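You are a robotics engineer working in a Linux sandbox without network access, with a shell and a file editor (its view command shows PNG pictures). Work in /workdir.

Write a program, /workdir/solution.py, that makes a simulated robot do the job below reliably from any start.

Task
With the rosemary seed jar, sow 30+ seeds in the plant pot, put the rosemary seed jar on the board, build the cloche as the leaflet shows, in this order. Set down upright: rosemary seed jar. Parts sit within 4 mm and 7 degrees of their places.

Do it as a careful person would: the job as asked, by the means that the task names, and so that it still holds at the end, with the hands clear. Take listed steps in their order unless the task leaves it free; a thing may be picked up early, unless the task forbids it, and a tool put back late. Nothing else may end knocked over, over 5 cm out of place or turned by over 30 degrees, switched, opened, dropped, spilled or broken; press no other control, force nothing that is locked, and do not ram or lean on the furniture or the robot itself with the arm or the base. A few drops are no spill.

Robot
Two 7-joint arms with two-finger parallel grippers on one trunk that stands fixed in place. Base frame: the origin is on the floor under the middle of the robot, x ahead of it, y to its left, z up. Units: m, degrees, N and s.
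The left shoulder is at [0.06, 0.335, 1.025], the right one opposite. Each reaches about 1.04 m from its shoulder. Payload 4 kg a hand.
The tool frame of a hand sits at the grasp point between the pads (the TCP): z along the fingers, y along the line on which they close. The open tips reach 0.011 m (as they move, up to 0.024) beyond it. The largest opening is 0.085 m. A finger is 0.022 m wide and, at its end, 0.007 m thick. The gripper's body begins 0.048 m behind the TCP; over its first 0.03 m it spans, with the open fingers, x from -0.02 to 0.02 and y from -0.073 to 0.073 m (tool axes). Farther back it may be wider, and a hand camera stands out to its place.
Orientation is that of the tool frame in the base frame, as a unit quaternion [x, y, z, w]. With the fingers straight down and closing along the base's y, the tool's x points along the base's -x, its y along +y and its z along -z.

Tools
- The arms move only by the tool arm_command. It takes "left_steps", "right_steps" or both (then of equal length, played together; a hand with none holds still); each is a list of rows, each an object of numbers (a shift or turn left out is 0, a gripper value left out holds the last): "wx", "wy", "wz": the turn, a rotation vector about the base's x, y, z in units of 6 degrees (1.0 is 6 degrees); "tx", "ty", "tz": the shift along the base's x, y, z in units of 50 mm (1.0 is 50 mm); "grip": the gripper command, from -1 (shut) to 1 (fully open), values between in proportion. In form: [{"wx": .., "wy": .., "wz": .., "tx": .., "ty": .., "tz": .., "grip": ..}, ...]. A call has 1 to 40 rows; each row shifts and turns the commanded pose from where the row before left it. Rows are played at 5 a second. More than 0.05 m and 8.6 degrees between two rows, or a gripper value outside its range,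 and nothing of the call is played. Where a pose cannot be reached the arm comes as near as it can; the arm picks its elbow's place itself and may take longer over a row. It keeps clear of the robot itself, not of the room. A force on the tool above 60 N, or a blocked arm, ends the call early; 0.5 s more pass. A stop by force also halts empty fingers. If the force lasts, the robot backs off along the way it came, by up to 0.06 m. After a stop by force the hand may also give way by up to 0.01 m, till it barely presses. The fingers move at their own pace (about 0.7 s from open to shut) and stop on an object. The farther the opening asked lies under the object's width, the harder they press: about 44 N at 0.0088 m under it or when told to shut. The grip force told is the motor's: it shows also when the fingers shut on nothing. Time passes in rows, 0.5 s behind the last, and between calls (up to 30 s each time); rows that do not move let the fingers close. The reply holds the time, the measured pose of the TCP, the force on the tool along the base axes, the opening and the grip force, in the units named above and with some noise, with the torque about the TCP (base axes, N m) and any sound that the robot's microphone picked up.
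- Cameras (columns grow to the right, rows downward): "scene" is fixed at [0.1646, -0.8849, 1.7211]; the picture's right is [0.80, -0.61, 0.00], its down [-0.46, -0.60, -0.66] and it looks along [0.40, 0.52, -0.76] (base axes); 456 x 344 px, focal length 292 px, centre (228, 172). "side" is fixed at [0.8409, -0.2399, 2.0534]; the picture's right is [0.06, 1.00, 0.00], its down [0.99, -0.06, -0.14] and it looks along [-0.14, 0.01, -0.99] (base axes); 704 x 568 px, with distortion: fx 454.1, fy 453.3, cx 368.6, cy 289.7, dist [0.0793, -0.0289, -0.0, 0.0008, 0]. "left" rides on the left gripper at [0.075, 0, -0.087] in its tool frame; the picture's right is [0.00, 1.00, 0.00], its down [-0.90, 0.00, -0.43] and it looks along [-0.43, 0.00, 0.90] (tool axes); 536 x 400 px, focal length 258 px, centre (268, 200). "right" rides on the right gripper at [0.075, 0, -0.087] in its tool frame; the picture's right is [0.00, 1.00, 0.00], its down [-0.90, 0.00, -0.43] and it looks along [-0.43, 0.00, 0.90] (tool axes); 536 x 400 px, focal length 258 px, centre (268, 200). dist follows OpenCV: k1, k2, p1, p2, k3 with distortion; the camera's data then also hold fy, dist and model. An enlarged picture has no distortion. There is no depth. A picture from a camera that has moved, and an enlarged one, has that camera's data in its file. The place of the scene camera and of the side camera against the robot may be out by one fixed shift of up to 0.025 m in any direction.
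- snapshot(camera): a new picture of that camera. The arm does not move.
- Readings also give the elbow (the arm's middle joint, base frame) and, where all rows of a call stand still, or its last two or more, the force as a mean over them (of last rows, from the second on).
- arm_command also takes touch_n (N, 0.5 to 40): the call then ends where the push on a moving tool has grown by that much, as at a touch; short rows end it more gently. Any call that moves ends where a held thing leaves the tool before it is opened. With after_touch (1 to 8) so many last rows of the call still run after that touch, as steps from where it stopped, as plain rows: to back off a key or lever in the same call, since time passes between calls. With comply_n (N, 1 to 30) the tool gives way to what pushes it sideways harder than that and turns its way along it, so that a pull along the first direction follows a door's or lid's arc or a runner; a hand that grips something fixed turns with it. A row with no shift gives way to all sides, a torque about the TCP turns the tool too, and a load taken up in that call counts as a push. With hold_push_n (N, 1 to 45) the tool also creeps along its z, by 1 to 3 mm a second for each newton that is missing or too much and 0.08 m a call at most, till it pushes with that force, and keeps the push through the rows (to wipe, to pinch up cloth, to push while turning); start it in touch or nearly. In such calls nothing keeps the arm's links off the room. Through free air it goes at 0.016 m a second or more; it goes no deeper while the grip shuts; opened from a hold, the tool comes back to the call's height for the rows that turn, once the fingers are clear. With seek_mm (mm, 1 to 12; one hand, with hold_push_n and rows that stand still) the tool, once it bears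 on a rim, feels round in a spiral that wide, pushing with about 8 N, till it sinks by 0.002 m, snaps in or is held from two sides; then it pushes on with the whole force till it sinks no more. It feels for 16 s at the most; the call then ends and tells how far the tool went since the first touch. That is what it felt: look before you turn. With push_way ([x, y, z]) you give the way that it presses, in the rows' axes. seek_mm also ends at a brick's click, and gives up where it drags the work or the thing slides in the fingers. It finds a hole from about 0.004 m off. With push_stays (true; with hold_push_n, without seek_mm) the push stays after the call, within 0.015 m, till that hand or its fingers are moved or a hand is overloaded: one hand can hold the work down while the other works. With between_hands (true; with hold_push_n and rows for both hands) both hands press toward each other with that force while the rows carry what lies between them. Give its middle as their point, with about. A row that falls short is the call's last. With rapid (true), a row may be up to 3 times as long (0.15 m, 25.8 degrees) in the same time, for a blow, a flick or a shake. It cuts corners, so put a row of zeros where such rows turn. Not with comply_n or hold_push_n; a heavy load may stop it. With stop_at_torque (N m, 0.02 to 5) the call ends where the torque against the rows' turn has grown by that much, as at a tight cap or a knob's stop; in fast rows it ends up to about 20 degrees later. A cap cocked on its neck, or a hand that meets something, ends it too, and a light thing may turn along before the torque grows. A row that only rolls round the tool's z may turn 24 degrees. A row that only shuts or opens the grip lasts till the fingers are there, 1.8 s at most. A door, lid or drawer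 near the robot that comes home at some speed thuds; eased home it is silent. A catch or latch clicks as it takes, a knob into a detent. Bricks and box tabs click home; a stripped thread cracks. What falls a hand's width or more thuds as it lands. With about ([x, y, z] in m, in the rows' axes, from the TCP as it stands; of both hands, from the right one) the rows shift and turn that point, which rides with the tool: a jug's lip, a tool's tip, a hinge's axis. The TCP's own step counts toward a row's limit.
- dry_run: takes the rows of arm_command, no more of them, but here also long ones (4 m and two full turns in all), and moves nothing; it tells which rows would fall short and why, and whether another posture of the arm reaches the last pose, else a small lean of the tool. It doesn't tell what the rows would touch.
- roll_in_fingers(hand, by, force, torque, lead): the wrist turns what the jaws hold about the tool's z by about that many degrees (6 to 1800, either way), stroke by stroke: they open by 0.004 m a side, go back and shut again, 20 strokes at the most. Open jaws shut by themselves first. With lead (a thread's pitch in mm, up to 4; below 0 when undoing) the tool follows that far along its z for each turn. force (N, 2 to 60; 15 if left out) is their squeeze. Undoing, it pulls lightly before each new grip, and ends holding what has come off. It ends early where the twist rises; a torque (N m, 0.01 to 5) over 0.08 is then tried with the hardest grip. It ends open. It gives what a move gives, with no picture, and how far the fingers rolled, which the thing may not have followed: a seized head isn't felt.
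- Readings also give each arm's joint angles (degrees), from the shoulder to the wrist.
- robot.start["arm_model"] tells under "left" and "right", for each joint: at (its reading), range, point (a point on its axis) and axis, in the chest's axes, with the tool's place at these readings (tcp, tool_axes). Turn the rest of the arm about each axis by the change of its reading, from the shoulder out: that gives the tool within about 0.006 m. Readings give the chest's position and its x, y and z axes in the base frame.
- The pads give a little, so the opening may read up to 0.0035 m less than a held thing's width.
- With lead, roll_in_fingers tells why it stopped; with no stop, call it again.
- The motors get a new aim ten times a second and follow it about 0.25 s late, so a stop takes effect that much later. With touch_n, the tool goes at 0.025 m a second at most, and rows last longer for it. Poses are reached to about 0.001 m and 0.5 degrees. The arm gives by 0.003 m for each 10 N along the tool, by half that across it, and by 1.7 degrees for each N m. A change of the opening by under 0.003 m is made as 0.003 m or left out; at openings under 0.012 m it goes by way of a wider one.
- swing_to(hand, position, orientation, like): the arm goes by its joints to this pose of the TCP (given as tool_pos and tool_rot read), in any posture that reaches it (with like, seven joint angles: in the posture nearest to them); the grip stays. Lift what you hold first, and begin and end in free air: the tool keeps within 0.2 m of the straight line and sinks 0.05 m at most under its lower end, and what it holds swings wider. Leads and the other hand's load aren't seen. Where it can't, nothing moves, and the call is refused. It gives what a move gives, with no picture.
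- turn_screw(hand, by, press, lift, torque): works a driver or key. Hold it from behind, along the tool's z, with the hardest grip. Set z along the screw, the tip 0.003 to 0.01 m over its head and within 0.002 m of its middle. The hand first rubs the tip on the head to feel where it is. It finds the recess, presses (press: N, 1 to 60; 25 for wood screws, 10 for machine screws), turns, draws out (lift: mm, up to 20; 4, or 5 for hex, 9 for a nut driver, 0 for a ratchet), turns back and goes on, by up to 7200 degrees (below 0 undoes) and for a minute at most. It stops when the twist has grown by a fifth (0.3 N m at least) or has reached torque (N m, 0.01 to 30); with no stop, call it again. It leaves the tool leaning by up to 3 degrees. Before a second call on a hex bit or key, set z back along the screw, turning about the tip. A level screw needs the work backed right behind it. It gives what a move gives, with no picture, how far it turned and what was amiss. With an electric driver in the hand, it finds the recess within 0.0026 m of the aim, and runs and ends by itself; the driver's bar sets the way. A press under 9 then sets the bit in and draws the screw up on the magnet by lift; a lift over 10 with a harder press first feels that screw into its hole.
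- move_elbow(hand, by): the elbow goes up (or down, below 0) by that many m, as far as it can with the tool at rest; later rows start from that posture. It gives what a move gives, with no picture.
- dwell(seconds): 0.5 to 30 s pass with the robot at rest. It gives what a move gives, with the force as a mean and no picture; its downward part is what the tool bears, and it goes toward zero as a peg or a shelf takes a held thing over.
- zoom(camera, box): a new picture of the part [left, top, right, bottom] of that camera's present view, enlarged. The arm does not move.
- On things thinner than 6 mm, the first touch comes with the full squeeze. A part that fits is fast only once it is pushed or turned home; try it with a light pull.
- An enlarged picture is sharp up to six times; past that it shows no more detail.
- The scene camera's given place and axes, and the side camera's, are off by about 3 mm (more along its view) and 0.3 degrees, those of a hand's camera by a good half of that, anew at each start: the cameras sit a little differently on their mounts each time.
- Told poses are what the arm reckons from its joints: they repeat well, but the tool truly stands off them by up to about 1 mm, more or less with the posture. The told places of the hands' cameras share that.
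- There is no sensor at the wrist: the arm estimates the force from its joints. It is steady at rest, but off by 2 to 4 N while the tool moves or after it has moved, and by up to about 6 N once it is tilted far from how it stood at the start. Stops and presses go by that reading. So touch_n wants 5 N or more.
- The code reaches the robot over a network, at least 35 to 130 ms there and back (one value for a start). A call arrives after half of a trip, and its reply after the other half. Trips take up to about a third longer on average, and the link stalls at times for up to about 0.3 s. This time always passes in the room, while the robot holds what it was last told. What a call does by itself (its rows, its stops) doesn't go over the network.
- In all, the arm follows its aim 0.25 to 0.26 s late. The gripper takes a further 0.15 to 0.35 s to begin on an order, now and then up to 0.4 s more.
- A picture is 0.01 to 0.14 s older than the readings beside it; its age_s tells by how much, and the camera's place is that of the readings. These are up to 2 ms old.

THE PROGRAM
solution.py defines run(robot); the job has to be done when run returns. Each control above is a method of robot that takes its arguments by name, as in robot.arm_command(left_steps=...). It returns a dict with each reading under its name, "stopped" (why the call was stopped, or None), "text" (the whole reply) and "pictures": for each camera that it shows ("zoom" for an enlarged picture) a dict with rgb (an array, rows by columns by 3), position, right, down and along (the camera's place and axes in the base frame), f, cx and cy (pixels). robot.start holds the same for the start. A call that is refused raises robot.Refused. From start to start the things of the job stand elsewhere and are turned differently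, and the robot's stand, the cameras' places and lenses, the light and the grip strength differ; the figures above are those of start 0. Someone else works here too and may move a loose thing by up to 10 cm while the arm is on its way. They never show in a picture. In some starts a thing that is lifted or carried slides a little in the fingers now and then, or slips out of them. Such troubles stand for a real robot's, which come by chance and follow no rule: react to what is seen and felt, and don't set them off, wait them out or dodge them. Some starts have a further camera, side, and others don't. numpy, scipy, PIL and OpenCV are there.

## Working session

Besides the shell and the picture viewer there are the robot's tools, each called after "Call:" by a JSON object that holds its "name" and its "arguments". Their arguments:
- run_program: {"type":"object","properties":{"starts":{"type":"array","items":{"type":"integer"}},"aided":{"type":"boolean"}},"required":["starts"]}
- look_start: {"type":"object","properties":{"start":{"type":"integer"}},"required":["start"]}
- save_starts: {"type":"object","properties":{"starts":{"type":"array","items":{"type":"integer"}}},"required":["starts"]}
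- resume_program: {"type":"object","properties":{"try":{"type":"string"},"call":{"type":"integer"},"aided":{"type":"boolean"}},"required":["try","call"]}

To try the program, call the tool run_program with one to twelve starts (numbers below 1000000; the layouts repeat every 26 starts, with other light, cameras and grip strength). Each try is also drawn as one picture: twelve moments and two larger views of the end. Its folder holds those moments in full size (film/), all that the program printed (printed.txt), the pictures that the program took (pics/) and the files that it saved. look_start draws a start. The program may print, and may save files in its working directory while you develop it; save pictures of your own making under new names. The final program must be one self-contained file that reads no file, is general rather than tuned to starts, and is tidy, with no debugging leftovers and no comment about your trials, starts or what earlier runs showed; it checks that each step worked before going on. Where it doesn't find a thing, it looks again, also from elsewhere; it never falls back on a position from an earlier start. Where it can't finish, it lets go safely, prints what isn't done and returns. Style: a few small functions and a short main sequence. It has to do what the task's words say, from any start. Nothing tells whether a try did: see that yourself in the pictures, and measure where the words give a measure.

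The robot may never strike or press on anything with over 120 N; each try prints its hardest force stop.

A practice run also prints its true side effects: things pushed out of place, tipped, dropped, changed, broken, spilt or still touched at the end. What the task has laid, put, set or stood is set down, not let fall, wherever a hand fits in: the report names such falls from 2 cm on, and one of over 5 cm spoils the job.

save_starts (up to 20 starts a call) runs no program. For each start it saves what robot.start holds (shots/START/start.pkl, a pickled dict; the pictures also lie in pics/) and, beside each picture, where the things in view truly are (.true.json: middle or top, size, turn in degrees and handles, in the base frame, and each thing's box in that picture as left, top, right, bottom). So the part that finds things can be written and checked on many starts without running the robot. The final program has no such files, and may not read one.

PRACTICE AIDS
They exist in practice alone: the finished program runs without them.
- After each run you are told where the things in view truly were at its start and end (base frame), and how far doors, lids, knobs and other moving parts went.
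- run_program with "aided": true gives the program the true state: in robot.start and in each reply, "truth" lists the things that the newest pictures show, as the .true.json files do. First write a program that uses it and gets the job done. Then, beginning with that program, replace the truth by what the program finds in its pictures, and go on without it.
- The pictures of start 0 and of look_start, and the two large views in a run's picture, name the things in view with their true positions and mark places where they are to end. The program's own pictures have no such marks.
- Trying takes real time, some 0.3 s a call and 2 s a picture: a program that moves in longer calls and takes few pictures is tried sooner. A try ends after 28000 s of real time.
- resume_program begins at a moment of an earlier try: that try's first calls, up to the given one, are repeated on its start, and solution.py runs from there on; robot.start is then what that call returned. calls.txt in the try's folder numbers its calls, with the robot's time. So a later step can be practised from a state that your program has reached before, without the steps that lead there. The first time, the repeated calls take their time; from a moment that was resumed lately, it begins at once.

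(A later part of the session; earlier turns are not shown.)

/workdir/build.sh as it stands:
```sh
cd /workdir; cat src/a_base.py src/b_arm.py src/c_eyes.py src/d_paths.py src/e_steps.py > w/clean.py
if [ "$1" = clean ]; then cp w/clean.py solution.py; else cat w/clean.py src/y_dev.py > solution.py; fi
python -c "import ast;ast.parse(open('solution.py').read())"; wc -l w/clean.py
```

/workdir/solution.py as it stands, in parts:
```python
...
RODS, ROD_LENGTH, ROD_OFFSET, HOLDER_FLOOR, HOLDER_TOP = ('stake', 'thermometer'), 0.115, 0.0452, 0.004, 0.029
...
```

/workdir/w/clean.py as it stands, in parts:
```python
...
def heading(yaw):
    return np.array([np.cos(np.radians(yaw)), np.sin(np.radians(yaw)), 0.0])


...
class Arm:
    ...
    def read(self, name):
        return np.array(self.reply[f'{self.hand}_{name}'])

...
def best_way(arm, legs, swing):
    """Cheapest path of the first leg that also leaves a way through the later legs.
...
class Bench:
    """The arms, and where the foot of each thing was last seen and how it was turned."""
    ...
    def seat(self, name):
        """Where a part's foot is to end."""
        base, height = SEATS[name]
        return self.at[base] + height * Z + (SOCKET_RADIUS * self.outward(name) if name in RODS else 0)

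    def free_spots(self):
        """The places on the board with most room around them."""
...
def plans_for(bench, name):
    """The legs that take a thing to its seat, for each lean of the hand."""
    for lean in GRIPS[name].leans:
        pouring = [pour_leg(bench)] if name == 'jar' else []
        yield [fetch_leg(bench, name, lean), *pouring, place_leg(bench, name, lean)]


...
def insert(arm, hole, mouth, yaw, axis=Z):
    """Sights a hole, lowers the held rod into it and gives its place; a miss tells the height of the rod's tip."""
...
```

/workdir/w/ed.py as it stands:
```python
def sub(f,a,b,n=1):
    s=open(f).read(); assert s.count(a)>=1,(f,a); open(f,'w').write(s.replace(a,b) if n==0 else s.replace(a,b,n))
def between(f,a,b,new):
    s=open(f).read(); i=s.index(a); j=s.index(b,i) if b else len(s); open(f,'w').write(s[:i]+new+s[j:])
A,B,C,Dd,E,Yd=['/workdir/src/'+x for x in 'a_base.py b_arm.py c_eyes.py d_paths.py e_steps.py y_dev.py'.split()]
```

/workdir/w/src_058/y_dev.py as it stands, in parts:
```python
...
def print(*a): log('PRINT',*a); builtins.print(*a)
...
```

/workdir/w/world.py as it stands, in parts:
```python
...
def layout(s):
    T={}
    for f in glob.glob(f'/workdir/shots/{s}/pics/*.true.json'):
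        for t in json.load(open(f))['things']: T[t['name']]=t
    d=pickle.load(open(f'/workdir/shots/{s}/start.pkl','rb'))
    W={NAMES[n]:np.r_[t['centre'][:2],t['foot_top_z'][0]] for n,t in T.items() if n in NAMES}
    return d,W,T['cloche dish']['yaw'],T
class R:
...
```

```bash
cd /workdir; cat w/world.py | head -30; cat > w/t43.py <<'EOF'
import sys; sys.path.insert(0,'/workdir/w')
exec(open('/workdir/w/clean.py').read())
from world import layout,R
from multiprocessing import Pool
Camera=lambda arm:None
old=yaws_for
def new(name,slot=0.0):
    return [slot%180-90+t for t in (-24,-12,0,12,24)] if name=='thermometer' else old(name,slot)
def job(s):
    global yaws_for
    d,W,yaw,T=layout(s); b=Bench(R(d)); b.at=dict(W); b.yaw=dict(board=yaw,dish=yaw,holder=yaw) if np.isscalar(yaw) else dict(yaw); yaw=b.yaw['dish']
    b.at.setdefault('holder',W['dish']-0.235*heading(yaw)); b.at.setdefault('board',W['dish']); b.yaw.setdefault('board',yaw); b.yaw.setdefault('holder',yaw)
    spots=b.free_spots(); b.at['jar']=spots[np.argmin(spots[:,0])]
    for n in('pot','stake'): b.at[n]=b.seat(n)
    out='%2d'%s
    for yaws_for in(old,new):
        opts=[]
        for rank,legs in enumerate(plans_for(b,'thermometer')):
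            for a in b.arms: c,q,p=best_way(a,legs,True); opts.append((c+3*rank,c,a,p,legs))
            _,c,a,p,legs=best=min(opts,key=lambda o:o[0])
            if best[0]<5: break
        e=p[0][1].as_euler('ZYZ',degrees=True); out+=f' | {a.hand[0]} cost {c:4.1f} y{e[0]-(yaw%180-90):4.0f} l{180-e[1]:.0f}'
    return out
with Pool(2) as P: print('\n'.join(P.map(job,range(26))))
EOF
time python w/t43.py
```

```text
import json,pickle,glob,numpy as np
NAMES={'rosemary seed jar':'jar','plant pot':'pot','cloche dish':'dish','plant stake':'stake','stem thermometer':'thermometer','clear dome':'dome','vent plug':'plug','stake holder':'holder','cloche leaflet':'leaflet'}
def layout(s):
    T={}
    for f in glob.glob(f'/workdir/shots/{s}/pics/*.true.json'):
        for t in json.load(open(f))['things']: T[t['name']]=t
    d=pickle.load(open(f'/workdir/shots/{s}/start.pkl','rb'))
    W={NAMES[n]:np.r_[t['centre'][:2],t['foot_top_z'][0]] for n,t in T.items() if n in NAMES}
    return d,W,T['cloche dish']['yaw'],T
class R:
    def __init__(s,d): s.start=d
 0 | r cost  1.5 y  26 l35 | r cost  1.7 y  24 l35
 1 | l cost  0.6 y -25 l35 | l cost  0.8 y  24 l35
 2 | r cost  1.2 y -41 l20 | r cost  0.8 y -24 l35
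 3 | l cost  0.9 y  37 l20 | l cost  0.8 y  24 l20
 4 | r cost  0.3 y  36 l35 | l cost  0.4 y  24 l35
 5 | l cost  0.2 y  13 l35 | l cost  0.2 y  12 l35
 6 | l cost  0.2 y  24 l35 | l cost  0.2 y  24 l35
 7 | l cost  2.4 y  35 l20 | l cost  2.9 y  24 l20
 8 | l cost  0.1 y  26 l35 | l cost  0.1 y  12 l35
 9 | l cost  0.1 y  12 l35 | l cost  0.1 y  12 l35
10 | l cost  0.1 y  12 l35 | l cost  0.1 y  12 l35
11 | l cost  2.1 y  35 l20 | l cost  2.5 y  24 l20
12 | r cost  0.7 y -35 l20 | r cost  1.0 y -24 l20
13 | l cost  0.1 y  34 l35 | l cost  0.1 y  24 l35
14 | l cost  0.1 y  38 l35 | l cost  0.1 y  24 l35
15 | l cost  4.2 y  36 l20 | l cost  4.5 y  24 l20
16 | r cost  0.4 y  40 l35 | l cost  0.3 y  24 l35
17 | r cost  0.1 y  25 l35 | r cost  0.1 y  24 l35
18 | l cost  0.1 y  12 l35 | l cost  0.1 y  12 l35
19 | l cost  2.8 y  38 l20 | l cost  2.4 y -12 l20
20 | l cost  3.4 y  20 l20 | l cost  4.7 y -12 l20
21 | r cost  0.1 y -33 l35 | r cost  0.1 y -24 l35
22 | r cost  0.1 y  22 l35 | r cost  0.1 y  24 l35
23 | r cost  0.1 y  25 l35 | r cost  0.1 y  24 l35
24 | r cost  0.1 y  24 l35 | r cost  0.1 y  24 l35
25 | r cost  0.4 y -53 l20 | r cost  1.2 y -24 l35
real	0m36.769s
user	1m2.778s
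sys	0m5.869s
```

```bash
cd /workdir; python - <<'EOF'
exec(open('/workdir/w/ed.py').read())
between(Dd,'    """The fingers are in line with the flat stake','    return range(-60, 61, 12)','''    """The fingers are in line with the flat stake's slot, and nearly so for the thermometer, which is to turn little.

    A hand that lies low comes from the robot's side only.
    """
    if name in RODS:
        return slot % 180 - 90 + np.array([0] if name == 'stake' else [-24, -12, 0, 12, 24])
''')
EOF
sh build.sh clean; awk 'length>120' solution.py; diff solution.py w/solution_058.py; cp solution.py w/solution_059.py; rm -rf w/src_059; cp -r src w/src_059; python - <<'EOF'
import sys; sys.path.insert(0,'/workdir/w')
exec(open('/workdir/solution.py').read())
from world import layout,R
Camera=lambda arm:None
d,W,yaw,T=layout(3); b=Bench(R(d)); b.at=dict(W); b.yaw=dict(board=yaw,dish=yaw,holder=yaw); b.at.setdefault('holder',W['dish']-0.235*heading(yaw)); b.at['board']=W['dish']
b.blind=[(b.at['stake'],0.0),(b.at['thermometer'],24.0)]
for n in RODS:
    legs=next(plans_for(b,n)); print(n,[len(l.paths) for l in legs],round(best_way(b.arms[0],legs,True)[0],1))
EOF
```

```text
1246 w/clean.py
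647,652c647,649
<     """The fingers are in line with the flat stake's slot, and nearly so for the thermometer, which is to turn little.
< 
<     A hand that lies low comes from the robot's side only.
<     """
<     if name in RODS:
<         return slot % 180 - 90 + np.array([0] if name == 'stake' else [-24, -12, 0, 12, 24])
---
>     """The fingers are in line with the flat stake's slot; a hand that lies low comes from the robot's side only."""
>     if name == 'stake':
>         return [slot % 180 - 90]
stake [1, 1] 0.2
thermometer [3, 3] 1.0
```

Call:
{"name": "run_program", "arguments": {"starts": [143,144,145,146,147,148,149,150,151,154,155,158]}}

```text
start 143: the program ran to its end; ended at 509 s after 270 calls; force stops 0; side effects: none; picture: runs/059_start143/film.png
truly, at the start (base frame, m): rosemary seed jar middle [0.669, 0.433, 0.843], turned -89.0 degrees; plant pot middle [0.948, 0.147, 0.846], turned 90.0 degrees; board top [0.67, 0.033, 0.808], turned -88.0 degrees; cloche dish middle [0.67, 0.033, 0.826], turned -88.0 degrees; plant stake middle [0.618, 0.265, 0.869], turned -88.0 degrees; stem thermometer middle [0.711, 0.272, 0.869], turned -88.0 degrees; clear dome middle [0.676, -0.162, 0.901], turned -88.0 degrees; vent plug middle [0.716, 0.185, 0.82], turned -88.0 degrees; stake holder middle [0.663, 0.268, 0.823], turned -88.0 degrees; cloche board middle [0.67, 0.033, 0.804], turned -88.0 degrees
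truly, at the end (base frame, m): rosemary seed jar middle [0.604, 0.181, 0.851], turned -9.0 degrees; plant pot middle [0.67, 0.033, 0.878], turned 102.0 degrees; board top [0.67, 0.033, 0.808], turned -88.0 degrees; cloche dish middle [0.671, 0.033, 0.826], turned -88.0 degrees; plant stake middle [0.669, 0.092, 0.872], turned -88.0 degrees; stem thermometer middle [0.672, -0.029, 0.872], turned -98.0 degrees; clear dome middle [0.671, 0.034, 0.908], turned -76.0 degrees; vent plug middle [0.672, 0.033, 1.001], turned -76.0 degrees; cloche board middle [0.67, 0.033, 0.804], turned -88.0 degrees; stake holder middle [0.663, 0.268, 0.823], turned -88.0 degrees
truly, parts that move: seed drawer slides from 0 (shut) to 300 (open) mm: 0 at the start, 0 to 0 on the way, 0 at the end; kitchen scale tare button slides from 0 (shut) to 2 (open) mm: -0 at the start, -0 to -0 on the way, -0 at the end; label drawer slides from 0 (shut) to 300 (open) mm: 0 at the start, 0 to 0 on the way, 0 at the end; mister nozzle turns from 0 (shut) to 90 (open) degrees: 90 at the start, 90 to 90 on the way, 90 at the end; mister trigger turns from 0 (shut) to 20 (open) degrees: -0 at the start, -0 to -0 on the way, -0 at the end
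Done: the seeds are sown, the jar is on the board and the cloche is built.

start 144: the program ran to its end; ended at 488 s after 266 calls; force stops 0; side effects: none; picture: runs/059_start144/film.png
truly, at the start (base frame, m): rosemary seed jar middle [0.701, 0.389, 0.843], turned -82.0 degrees; plant pot middle [0.978, 0.019, 0.846], turned -180.0 degrees; board top [0.673, 0.038, 0.808], turned -92.0 degrees; cloche dish middle [0.673, 0.038, 0.826], turned -92.0 degrees; plant stake middle [0.638, 0.273, 0.869], turned -92.0 degrees; stem thermometer middle [0.73, 0.274, 0.869], turned -92.0 degrees; clear dome middle [0.665, -0.157, 0.901], turned -92.0 degrees; vent plug middle [0.729, 0.186, 0.82], turned -92.0 degrees; stake holder middle [0.683, 0.273, 0.823], turned -92.0 degrees; cloche board middle [0.673, 0.038, 0.804], turned -92.0 degrees
truly, at the end (base frame, m): rosemary seed jar middle [0.62, 0.193, 0.851], turned -14.0 degrees; plant pot middle [0.674, 0.039, 0.878], turned -179.0 degrees; board top [0.673, 0.038, 0.808], turned -92.0 degrees; cloche dish middle [0.673, 0.038, 0.826], turned -92.0 degrees; plant stake middle [0.676, 0.096, 0.872], turned -93.0 degrees; stem thermometer middle [0.669, -0.022, 0.872], turned -75.0 degrees; clear dome middle [0.673, 0.038, 0.908], turned -81.0 degrees; vent plug middle [0.674, 0.038, 1.001], turned -81.0 degrees; cloche board middle [0.673, 0.038, 0.804], turned -92.0 degrees; stake holder middle [0.683, 0.273, 0.823], turned -92.0 degrees
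truly, parts that move: seed drawer slides from 0 (shut) to 300 (open) mm: 0 at the start, 0 to 0 on the way, 0 at the end; kitchen scale tare button slides from 0 (shut) to 2 (open) mm: -0 at the start, -0 to -0 on the way, -0 at the end; mister nozzle turns from 0 (shut) to 90 (open) degrees: 90 at the start, 90 to 90 on the way, 90 at the end; mister trigger turns from 0 (shut) to 20 (open) degrees: -0 at the start, -0 to -0 on the way, -0 at the end; label drawer slides from 0 (shut) to 300 (open) mm: 0 at the start, 0 to 0 on the way, 0 at the end
Done: the seeds are sown, the jar is on the board and the cloche is built.

start 145: the program ran to its end; ended at 552 s after 272 calls; force stops 0; side effects: none; picture: runs/059_start145/film.png
truly, at the start (base frame, m): rosemary seed jar middle [0.597, 0.304, 0.843], turned -80.0 degrees; plant pot middle [0.814, -0.128, 0.846], turned 147.0 degrees; board top [0.566, -0.055, 0.808], turned -90.0 degrees; cloche dish middle [0.566, -0.055, 0.826], turned -90.0 degrees; plant stake middle [0.521, 0.178, 0.869], turned -90.0 degrees; stem thermometer middle [0.614, 0.183, 0.869], turned -90.0 degrees; clear dome middle [0.566, -0.25, 0.901], turned -90.0 degrees; vent plug middle [0.616, 0.095, 0.82], turned -90.0 degrees; cloche board middle [0.566, -0.055, 0.804], turned -90.0 degrees; stake holder middle [0.566, 0.18, 0.823], turned -90.0 degrees
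truly, at the end (base frame, m): rosemary seed jar middle [0.507, 0.08, 0.851], turned -104.0 degrees; plant pot middle [0.566, -0.055, 0.878], turned 171.0 degrees; board top [0.566, -0.055, 0.808], turned -90.0 degrees; cloche dish middle [0.566, -0.055, 0.826], turned -90.0 degrees; plant stake middle [0.566, 0.004, 0.872], turned -90.0 degrees; stem thermometer middle [0.566, -0.116, 0.872], turned -110.0 degrees; clear dome middle [0.566, -0.054, 0.908], turned -66.0 degrees; vent plug middle [0.567, -0.054, 1.001], turned -102.0 degrees; cloche board middle [0.566, -0.055, 0.804], turned -90.0 degrees; stake holder middle [0.566, 0.18, 0.823], turned -90.0 degrees
truly, parts that move: seed drawer slides from 0 (shut) to 300 (open) mm: 0 at the start, 0 to 0 on the way, 0 at the end; label drawer slides from 0 (shut) to 300 (open) mm: 0 at the start, 0 to 0 on the way, 0 at the end; mister nozzle turns from 0 (shut) to 90 (open) degrees: 90 at the start, 90 to 90 on the way, 90 at the end; mister trigger turns from 0 (shut) to 20 (open) degrees: -0 at the start, -0 to -0 on the way, -0 at the end
Setback: the dome is not where it was.
Done: the seeds are sown, the jar is on the board and the cloche is built.

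start 146: the program ran to its end; ended at 542 s after 263 calls; force stops 0; side effects: none; picture: runs/059_start146/film.png
truly, at the start (base frame, m): rosemary seed jar middle [0.615, 0.3, 0.843], turned -86.0 degrees; plant pot middle [0.874, -0.203, 0.846], turned -116.0 degrees; board top [0.614, -0.087, 0.808], turned -94.0 degrees; cloche dish middle [0.614, -0.087, 0.826], turned -94.0 degrees; plant stake middle [0.583, 0.148, 0.869], turned -94.0 degrees; stem thermometer middle [0.676, 0.147, 0.869], turned -93.0 degrees; clear dome middle [0.602, -0.282, 0.901], turned -94.0 degrees; vent plug middle [0.673, 0.06, 0.82], turned -94.0 degrees; stake holder middle [0.628, 0.148, 0.823], turned -94.0 degrees; wooden dibber middle [0.785, 0.251, 0.813], turned 82.0 degrees; cloche board middle [0.614, -0.087, 0.804], turned -94.0 degrees
truly, at the end (base frame, m): rosemary seed jar middle [0.559, 0.049, 0.851], turned -118.0 degrees; plant pot middle [0.613, -0.087, 0.878], turned -92.0 degrees; board top [0.614, -0.087, 0.808], turned -94.0 degrees; cloche dish middle [0.614, -0.087, 0.826], turned -94.0 degrees; plant stake middle [0.618, -0.029, 0.872], turned -93.0 degrees; stem thermometer middle [0.61, -0.149, 0.872], turned -106.0 degrees; clear dome middle [0.615, -0.087, 0.908], turned -67.0 degrees; vent plug middle [0.616, -0.088, 1.001], turned -78.0 degrees; cloche board middle [0.614, -0.087, 0.804], turned -94.0 degrees; stake holder middle [0.628, 0.148, 0.823], turned -93.0 degrees
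truly, parts that move: seed drawer slides from 0 (shut) to 300 (open) mm: 0 at the start, 0 to 0 on the way, 0 at the end; label drawer slides from 0 (shut) to 300 (open) mm: 0 at the start, 0 to 0 on the way, 0 at the end; mister nozzle turns from 0 (shut) to 90 (open) degrees: 90 at the start, 90 to 90 on the way, 90 at the end; mister trigger turns from 0 (shut) to 20 (open) degrees: -0 at the start, -0 to -0 on the way, -0 at the end
Done: the seeds are sown, the jar is on the board and the cloche is built.

start 147: the program ran to its end; ended at 520 s after 275 calls; force stops 0; side effects: none; picture: runs/059_start147/film.png
truly, at the start (base frame, m): rosemary seed jar middle [0.626, 0.253, 0.843], turned -86.0 degrees; plant pot middle [0.791, -0.174, 0.846], turned 148.0 degrees; board top [0.562, -0.096, 0.808], turned -91.0 degrees; cloche dish middle [0.562, -0.096, 0.826], turned -91.0 degrees; plant stake middle [0.522, 0.137, 0.869], turned -91.0 degrees; stem thermometer middle [0.615, 0.14, 0.869], turned -91.0 degrees; clear dome middle [0.557, -0.291, 0.901], turned -91.0 degrees; vent plug middle [0.615, 0.052, 0.82], turned -91.0 degrees; cloche board middle [0.562, -0.096, 0.804], turned -91.0 degrees; stake holder middle [0.567, 0.139, 0.823], turned -91.0 degrees
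truly, at the end (base frame, m): rosemary seed jar middle [0.505, 0.041, 0.851], turned -86.0 degrees; plant pot middle [0.562, -0.097, 0.878], turned 171.0 degrees; board top [0.562, -0.096, 0.808], turned -91.0 degrees; cloche dish middle [0.562, -0.097, 0.826], turned -91.0 degrees; plant stake middle [0.563, -0.038, 0.872], turned -91.0 degrees; stem thermometer middle [0.564, -0.154, 0.872], turned -92.0 degrees; clear dome middle [0.562, -0.098, 0.908], turned -55.0 degrees; vent plug middle [0.562, -0.098, 1.001], turned -92.0 degrees; cloche board middle [0.562, -0.096, 0.804], turned -91.0 degrees; stake holder middle [0.567, 0.139, 0.823], turned -91.0 degrees
truly, parts that move: seed drawer slides from 0 (shut) to 300 (open) mm: 0 at the start, 0 to 0 on the way, 0 at the end; label drawer slides from 0 (shut) to 300 (open) mm: 0 at the start, 0 to 0 on the way, 0 at the end; mister nozzle turns from 0 (shut) to 90 (open) degrees: 90 at the start, 90 to 90 on the way, 90 at the end; mister trigger turns from 0 (shut) to 20 (open) degrees: -0 at the start, -0 to -0 on the way, -0 at the end
Setback: the arm cannot swing there (it found no way there; nothing moved).
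Done: the seeds are sown, the jar is on the board and the cloche is built.

start 148: the program ran to its end; ended at 541 s after 267 calls; force stops 0; side effects: none; picture: runs/059_start148/film.png
truly, at the start (base frame, m): rosemary seed jar middle [0.706, 0.379, 0.843], turned -95.0 degrees; plant pot middle [0.898, 0.094, 0.846], turned 78.0 degrees; board top [0.66, 0.016, 0.808], turned -90.0 degrees; cloche dish middle [0.66, 0.016, 0.826], turned -90.0 degrees; plant stake middle [0.615, 0.249, 0.869], turned -90.0 degrees; stem thermometer middle [0.708, 0.254, 0.869], turned -90.0 degrees; clear dome middle [0.66, -0.179, 0.901], turned -90.0 degrees; vent plug middle [0.71, 0.166, 0.82], turned -90.0 degrees; stake holder middle [0.66, 0.251, 0.823], turned -90.0 degrees
truly, at the end (base frame, m): rosemary seed jar middle [0.603, 0.162, 0.851], turned -8.0 degrees; plant pot middle [0.659, 0.015, 0.878], turned 89.0 degrees; board top [0.66, 0.016, 0.808], turned -90.0 degrees; cloche dish middle [0.661, 0.016, 0.826], turned -90.0 degrees; plant stake middle [0.661, 0.074, 0.872], turned -90.0 degrees; stem thermometer middle [0.659, -0.045, 0.872], turned -108.0 degrees; clear dome middle [0.661, 0.015, 0.908], turned -102.0 degrees; vent plug middle [0.661, 0.015, 1.001], turned -79.0 degrees; cloche board middle [0.66, 0.016, 0.804], turned -90.0 degrees; stake holder middle [0.66, 0.251, 0.823], turned -90.0 degrees
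truly, parts that move: seed drawer slides from 0 (shut) to 300 (open) mm: 0 at the start, 0 to 0 on the way, 0 at the end; kitchen scale tare button slides from 0 (shut) to 2 (open) mm: -0 at the start, -0 to -0 on the way, -0 at the end; label drawer slides from 0 (shut) to 300 (open) mm: 0 at the start, 0 to 0 on the way, 0 at the end; mister nozzle turns from 0 (shut) to 90 (open) degrees: 90 at the start, 90 to 90 on the way, 90 at the end; mister trigger turns from 0 (shut) to 20 (open) degrees: -0 at the start, -0 to -0 on the way, -0 at the end
Setback: the plug is not where it was.
Done: the seeds are sown, the jar is on the board and the cloche is built.

start 149: the program ran to its end; ended at 594 s after 277 calls; force stops 0; side effects: none; picture: runs/059_start149/film.png
truly, at the start (base frame, m): rosemary seed jar middle [0.648, 0.411, 0.843], turned -83.0 degrees; plant pot middle [0.89, -0.119, 0.846], turned 83.0 degrees; board top [0.623, 0.007, 0.808], turned -92.0 degrees; cloche dish middle [0.623, 0.007, 0.826], turned -92.0 degrees; plant stake middle [0.584, 0.241, 0.869], turned -92.0 degrees; stem thermometer middle [0.677, 0.243, 0.869], turned -91.0 degrees; clear dome middle [0.618, -0.188, 0.901], turned -92.0 degrees; vent plug middle [0.677, 0.156, 0.82], turned -92.0 degrees; cloche leaflet middle [0.611, -0.59, 0.933], turned -87.0 degrees; stake holder middle [0.629, 0.242, 0.823], turned -92.0 degrees; cloche board middle [0.623, 0.007, 0.804], turned -92.0 degrees
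truly, at the end (base frame, m): rosemary seed jar middle [0.568, 0.144, 0.851], turned -118.0 degrees; plant pot middle [0.624, 0.007, 0.878], turned 95.0 degrees; board top [0.623, 0.007, 0.808], turned -92.0 degrees; cloche dish middle [0.623, 0.007, 0.826], turned -92.0 degrees; plant stake middle [0.625, 0.065, 0.872], turned -91.0 degrees; stem thermometer middle [0.622, -0.055, 0.872], turned -82.0 degrees; clear dome middle [0.624, 0.008, 0.908], turned -92.0 degrees; vent plug middle [0.625, 0.008, 1.001], turned -104.0 degrees; cloche board middle [0.623, 0.007, 0.804], turned -92.0 degrees; stake holder middle [0.63, 0.244, 0.823], turned -90.0 degrees
truly, parts that move: seed drawer slides from 0 (shut) to 300 (open) mm: 0 at the start, 0 to 0 on the way, 0 at the end; label drawer slides from 0 (shut) to 300 (open) mm: 0 at the start, 0 to 0 on the way, 0 at the end; kitchen scale tare button slides from 0 (shut) to 2 (open) mm: -0 at the start, -0 to -0 on the way, -0 at the end; mister nozzle turns from 0 (shut) to 90 (open) degrees: 90 at the start, 90 to 90 on the way, 90 at the end; mister trigger turns from 0 (shut) to 20 (open) degrees: -0 at the start, -0 to -0 on the way, -0 at the end; propagator switch turns from -12 (shut) to 12 (open) degrees: -12 at the start, -12 to -12 on the way, -12 at the end
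Setback: the dome is not where it was.
Done: the seeds are sown, the jar is on the board and the cloche is built.

start 150: the program ran to its end; ended at 508 s after 257 calls; force stops 0; side effects: none; picture: runs/059_start150/film.png
truly, at the start (base frame, m): rosemary seed jar middle [0.666, 0.415, 0.843], turned -79.0 degrees; plant pot middle [0.909, 0.007, 0.846], turned 99.0 degrees; board top [0.665, 0.063, 0.808], turned -86.0 degrees; cloche dish middle [0.665, 0.063, 0.826], turned -86.0 degrees; plant stake middle [0.605, 0.292, 0.869], turned -86.0 degrees; stem thermometer middle [0.697, 0.303, 0.869], turned -86.0 degrees; clear dome middle [0.678, -0.132, 0.901], turned -86.0 degrees; vent plug middle [0.705, 0.216, 0.82], turned -86.0 degrees; stake holder middle [0.65, 0.297, 0.823], turned -86.0 degrees; cloche board middle [0.665, 0.063, 0.804], turned -86.0 degrees
truly, at the end (base frame, m): rosemary seed jar middle [0.594, 0.208, 0.851], turned 5.0 degrees; plant pot middle [0.667, 0.062, 0.878], turned 135.0 degrees; board top [0.665, 0.063, 0.808], turned -86.0 degrees; cloche dish middle [0.665, 0.063, 0.826], turned -86.0 degrees; plant stake middle [0.661, 0.121, 0.872], turned -86.0 degrees; stem thermometer middle [0.67, 0.002, 0.872], turned -72.0 degrees; clear dome middle [0.664, 0.062, 0.908], turned -62.0 degrees; vent plug middle [0.665, 0.062, 1.001], turned -75.0 degrees; cloche board middle [0.665, 0.063, 0.804], turned -86.0 degrees; stake holder middle [0.65, 0.301, 0.823], turned -84.0 degrees
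truly, parts that move: seed drawer slides from 0 (shut) to 300 (open) mm: 0 at the start, 0 to 0 on the way, 0 at the end; label drawer slides from 0 (shut) to 300 (open) mm: 0 at the start, 0 to 0 on the way, 0 at the end; mister nozzle turns from 0 (shut) to 90 (open) degrees: 90 at the start, 90 to 90 on the way, 90 at the end; mister trigger turns from 0 (shut) to 20 (open) degrees: -0 at the start, -0 to -0 on the way, -0 at the end
Done: the seeds are sown, the jar is on the board and the cloche is built.

start 151: the program ran to its end; ended at 526 s after 272 calls; force stops 0; side effects: none; picture: runs/059_start151/film.png
truly, at the start (base frame, m): rosemary seed jar middle [0.651, 0.405, 0.843], turned -90.0 degrees; plant pot middle [0.882, -0.076, 0.846], turned -137.0 degrees; board top [0.617, 0.039, 0.808], turned 87.0 degrees; cloche dish middle [0.617, 0.039, 0.826], turned 87.0 degrees; plant stake middle [0.65, -0.2, 0.869], turned 87.0 degrees; stem thermometer middle [0.563, -0.196, 0.869], turned 87.0 degrees; clear dome middle [0.626, 0.234, 0.901], turned 87.0 degrees; vent plug middle [0.56, -0.108, 0.82], turned 87.0 degrees; stake holder middle [0.606, -0.195, 0.823], turned 87.0 degrees; cloche board middle [0.617, 0.039, 0.804], turned 87.0 degrees; wooden dibber middle [0.785, 0.351, 0.813], turned 82.0 degrees
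truly, at the end (base frame, m): rosemary seed jar middle [0.631, -0.111, 0.851], turned -83.0 degrees; plant pot middle [0.617, 0.041, 0.878], turned -138.0 degrees; board top [0.617, 0.039, 0.808], turned 87.0 degrees; cloche dish middle [0.617, 0.039, 0.826], turned 87.0 degrees; plant stake middle [0.614, -0.019, 0.872], turned 87.0 degrees; stem thermometer middle [0.622, 0.101, 0.872], turned 88.0 degrees; clear dome middle [0.618, 0.039, 0.908], turned 63.0 degrees; vent plug middle [0.618, 0.04, 1.001], turned 88.0 degrees; cloche board middle [0.617, 0.039, 0.804], turned 87.0 degrees; stake holder middle [0.606, -0.195, 0.823], turned 87.0 degrees
truly, parts that move: seed drawer slides from 0 (shut) to 300 (open) mm: 0 at the start, 0 to 0 on the way, 0 at the end; label drawer slides from 0 (shut) to 300 (open) mm: 0 at the start, 0 to 0 on the way, 0 at the end; mister trigger turns from 0 (shut) to 20 (open) degrees: -0 at the start, -0 to -0 on the way, -0 at the end; mister nozzle turns from 0 (shut) to 90 (open) degrees: 90 at the start, 90 to 90 on the way, 90 at the end; cloth drawer slides from 0 (shut) to 300 (open) mm: 0 at the start, 0 to 0 on the way, 0 at the end
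Setback: the dome is not where it was.
Done: the seeds are sown, the jar is on the board and the cloche is built.

start 154: the program ran to its end; ended at 523 s after 265 calls; force stops 0; side effects: none; picture: runs/059_start154/film.png
truly, at the start (base frame, m): rosemary seed jar middle [0.662, 0.254, 0.843], turned -90.0 degrees; plant pot middle [0.936, -0.185, 0.846], turned 101.0 degrees; board top [0.613, -0.103, 0.808], turned -90.0 degrees; cloche dish middle [0.613, -0.103, 0.826], turned -90.0 degrees; plant stake middle [0.569, 0.129, 0.869], turned -90.0 degrees; stem thermometer middle [0.661, 0.134, 0.869], turned -90.0 degrees; clear dome middle [0.612, -0.298, 0.901], turned -90.0 degrees; vent plug middle [0.663, 0.046, 0.82], turned -90.0 degrees; stake holder middle [0.614, 0.132, 0.823], turned -90.0 degrees; cloche board middle [0.613, -0.103, 0.804], turned -90.0 degrees; wooden dibber middle [0.785, 0.201, 0.813], turned 82.0 degrees
truly, at the end (base frame, m): rosemary seed jar middle [0.551, 0.033, 0.851], turned -89.0 degrees; plant pot middle [0.613, -0.104, 0.878], turned 102.0 degrees; board top [0.613, -0.104, 0.808], turned -90.0 degrees; cloche dish middle [0.613, -0.104, 0.826], turned -90.0 degrees; plant stake middle [0.613, -0.045, 0.872], turned -90.0 degrees; stem thermometer middle [0.613, -0.165, 0.872], turned -105.0 degrees; clear dome middle [0.612, -0.103, 0.908], turned -78.0 degrees; vent plug middle [0.613, -0.104, 1.001], turned -78.0 degrees; cloche board middle [0.613, -0.104, 0.804], turned -90.0 degrees; stake holder middle [0.614, 0.132, 0.823], turned -90.0 degrees
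truly, parts that move: seed drawer slides from 0 (shut) to 300 (open) mm: 0 at the start, 0 to 0 on the way, 0 at the end; label drawer slides from 0 (shut) to 300 (open) mm: 0 at the start, 0 to 0 on the way, 0 at the end; mister nozzle turns from 0 (shut) to 90 (open) degrees: 90 at the start, 90 to 90 on the way, 90 at the end; mister trigger turns from 0 (shut) to 20 (open) degrees: -0 at the start, -0 to -0 on the way, -0 at the end; meter needle turns from -47 (shut) to 47 (open) degrees: -45 at the start, -45 to -45 on the way, -45 at the end
Done: the seeds are sown, the jar is on the board and the cloche is built.

start 155: the program ran to its end; ended at 551 s after 299 calls; force stops 0; side effects: none; picture: runs/059_start155/film.png
truly, at the start (base frame, m): rosemary seed jar middle [0.733, 0.283, 0.843], turned -94.0 degrees; plant pot middle [0.899, -0.053, 0.846], turned 94.0 degrees; board top [0.653, -0.102, 0.808], turned 95.0 degrees; cloche dish middle [0.653, -0.102, 0.826], turned 95.0 degrees; plant stake middle [0.717, -0.335, 0.869], turned 95.0 degrees; stem thermometer middle [0.629, -0.343, 0.869], turned 94.0 degrees; clear dome middle [0.637, 0.092, 0.901], turned 95.0 degrees; vent plug middle [0.615, -0.256, 0.82], turned 95.0 degrees; cloche leaflet middle [0.672, -0.708, 0.933], turned -86.0 degrees; cloche board middle [0.653, -0.102, 0.804], turned 95.0 degrees
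truly, at the end (base frame, m): rosemary seed jar middle [0.687, -0.251, 0.851], turned -129.0 degrees; plant pot middle [0.653, -0.101, 0.878], turned 82.0 degrees; board top [0.653, -0.102, 0.808], turned 95.0 degrees; cloche dish middle [0.653, -0.102, 0.826], turned 95.0 degrees; plant stake middle [0.658, -0.16, 0.872], turned 95.0 degrees; stem thermometer middle [0.646, -0.041, 0.872], turned 91.0 degrees; clear dome middle [0.652, -0.101, 0.908], turned 90.0 degrees; vent plug middle [0.653, -0.101, 1.001], turned 83.0 degrees; cloche board middle [0.653, -0.102, 0.804], turned 95.0 degrees; stake holder middle [0.672, -0.336, 0.823], turned 95.0 degrees
truly, parts that move: seed drawer slides from 0 (shut) to 300 (open) mm: 0 at the start, 0 to 0 on the way, 0 at the end; kitchen scale tare button slides from 0 (shut) to 2 (open) mm: -0 at the start, -0 to -0 on the way, -0 at the end; label drawer slides from 0 (shut) to 300 (open) mm: 0 at the start, 0 to 0 on the way, 0 at the end; mister nozzle turns from 0 (shut) to 90 (open) degrees: 90 at the start, 90 to 90 on the way, 90 at the end; mister trigger turns from 0 (shut) to 20 (open) degrees: -0 at the start, -0 to -0 on the way, -0 at the end; cloth drawer slides from 0 (shut) to 300 (open) mm: 0 at the start, 0 to 0 on the way, 0 at the end
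Setback: the dish is not where it was.
Done: the seeds are sown, the jar is on the board and the cloche is built.

start 158: the program ran to its end; ended at 636 s after 326 calls; force stops 0; side effects: none; picture: runs/059_start158/film.png
truly, at the start (base frame, m): rosemary seed jar middle [0.68, 0.309, 0.843], turned -92.0 degrees; plant pot middle [0.893, -0.04, 0.846], turned 154.0 degrees; board top [0.665, -0.085, 0.81], turned 95.0 degrees; cloche dish middle [0.665, -0.085, 0.828], turned 95.0 degrees; plant stake middle [0.729, -0.318, 0.872], turned 95.0 degrees; stem thermometer middle [0.637, -0.325, 0.871], turned 95.0 degrees; clear dome middle [0.647, 0.109, 0.903], turned 95.0 degrees; vent plug middle [0.628, -0.239, 0.822], turned 95.0 degrees; cloche leaflet middle [0.596, -0.654, 0.933], turned -91.0 degrees
truly, at the end (base frame, m): rosemary seed jar middle [0.735, -0.212, 0.854], turned -52.0 degrees; plant pot middle [0.666, -0.085, 0.879], turned 167.0 degrees; board top [0.665, -0.085, 0.81], turned 95.0 degrees; cloche dish middle [0.665, -0.085, 0.828], turned 95.0 degrees; plant stake middle [0.669, -0.142, 0.874], turned 95.0 degrees; stem thermometer middle [0.657, -0.025, 0.874], turned 107.0 degrees; clear dome middle [0.665, -0.086, 0.91], turned 96.0 degrees; vent plug middle [0.664, -0.086, 1.003], turned 95.0 degrees; cloche board middle [0.665, -0.085, 0.806], turned 95.0 degrees; stake holder middle [0.685, -0.319, 0.825], turned 95.0 degrees; plant label middle [0.796, -0.299, 0.804], turned -82.0 degrees
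truly, parts that move: seed drawer slides from 0 (shut) to 300 (open) mm: 0 at the start, 0 to 0 on the way, 0 at the end; label drawer slides from 0 (shut) to 300 (open) mm: 0 at the start, 0 to 0 on the way, 0 at the end; mister nozzle turns from 0 (shut) to 90 (open) degrees: 90 at the start, 90 to 90 on the way, 90 at the end; mister trigger turns from 0 (shut) to 20 (open) degrees: -0 at the start, -0 to -0 on the way, -0 at the end; propagator switch turns from -12 (shut) to 12 (open) degrees: -12 at the start, -12 to -12 on the way, -12 at the end; cloth drawer slides from 0 (shut) to 300 (open) mm: 0 at the start, 0 to 0 on the way, 0 at the end
Setback: the jar is not where it was.
Setback: the dish is not where it was.
Setback: the dome is not where it was.
Done: the seeds are sown, the jar is on the board and the cloche is built.
```

```bash
cd /workdir; ls; cmp solution.py w/solution_059.py && echo same; ls -d */ ; ls runs 2>/dev/null | tail -20
```

```text
build.sh
lib0.py
meas.py
mont.py
pics
runs
shots
show.sh
solution.py
src
start0
t.py
tools_list.py
w
same
pics/
runs/
shots/
src/
start0/
w/
058_start135
058_start136
058_start137
058_start138
058_start139
058_start140
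058_start141
058_start142
059_start143
059_start144
059_start145
059_start146
059_start147
059_start148
059_start149
059_start150
059_start151
059_start154
059_start155
059_start158
```

```bash
cd /workdir; ls runs/059_start151 runs/059_start151/film; cat runs/059_start151/printed.txt; echo ----; cat runs/059_start155/printed.txt; echo ----; cat runs/059_start158/printed.txt; ls runs/059_start155/pics | head -80
```

```text
runs/059_start151:
calls.txt
film
film.png
pics
printed.txt
solution.py

runs/059_start151/film:
00_0s.png
01_29s.png
02_64s.png
03_99s.png
04_118s.png
05_156s.png
06_194s.png
07_245s.png
08_290s.png
09_370s.png
10_437s.png
11_526s.png
Setback: the dome is not where it was.
Done: the seeds are sown, the jar is on the board and the cloche is built.
----
Setback: the dish is not where it was.
Done: the seeds are sown, the jar is on the board and the cloche is built.
----
Setback: the jar is not where it was.
Setback: the dish is not where it was.
Setback: the dome is not where it was.
Done: the seeds are sown, the jar is on the board and the cloche is built.
000_left.json
000_left.png
000_right.json
000_right.png
000_scene.json
000_scene.png
000_side.json
000_side.png
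006_zoom.json
006_zoom.png
007_zoom.json
007_zoom.png
009_zoom.json
009_zoom.png
010_zoom.json
010_zoom.png
011_zoom.json
011_zoom.png
012_zoom.json
012_zoom.png
013_zoom.json
013_zoom.png
014_zoom.json
014_zoom.png
015_zoom.json
015_zoom.png
017_zoom.json
017_zoom.png
018_zoom.json
018_zoom.png
019_zoom.json
019_zoom.png
020_zoom.json
020_zoom.png
021_zoom.json
021_zoom.png
023_zoom.json
023_zoom.png
027_zoom.json
027_zoom.png
029_zoom.json
029_zoom.png
032_zoom.json
032_zoom.png
034_zoom.json
034_zoom.png
036_zoom.json
036_zoom.png
042_zoom.json
042_zoom.png
048_zoom.json
048_zoom.png
055_zoom.json
055_zoom.png
076_zoom.json
076_zoom.png
082_zoom.json
082_zoom.png
088_zoom.json
088_zoom.png
095_zoom.json
095_zoom.png
098_zoom.json
098_zoom.png
105_zoom.json
105_zoom.png
106_zoom.json
106_zoom.png
109_zoom.json
109_zoom.png
116_zoom.json
116_zoom.png
119_zoom.json
119_zoom.png
121_zoom.json
121_zoom.png
123_zoom.json
123_zoom.png
125_zoom.json
125_zoom.png
```

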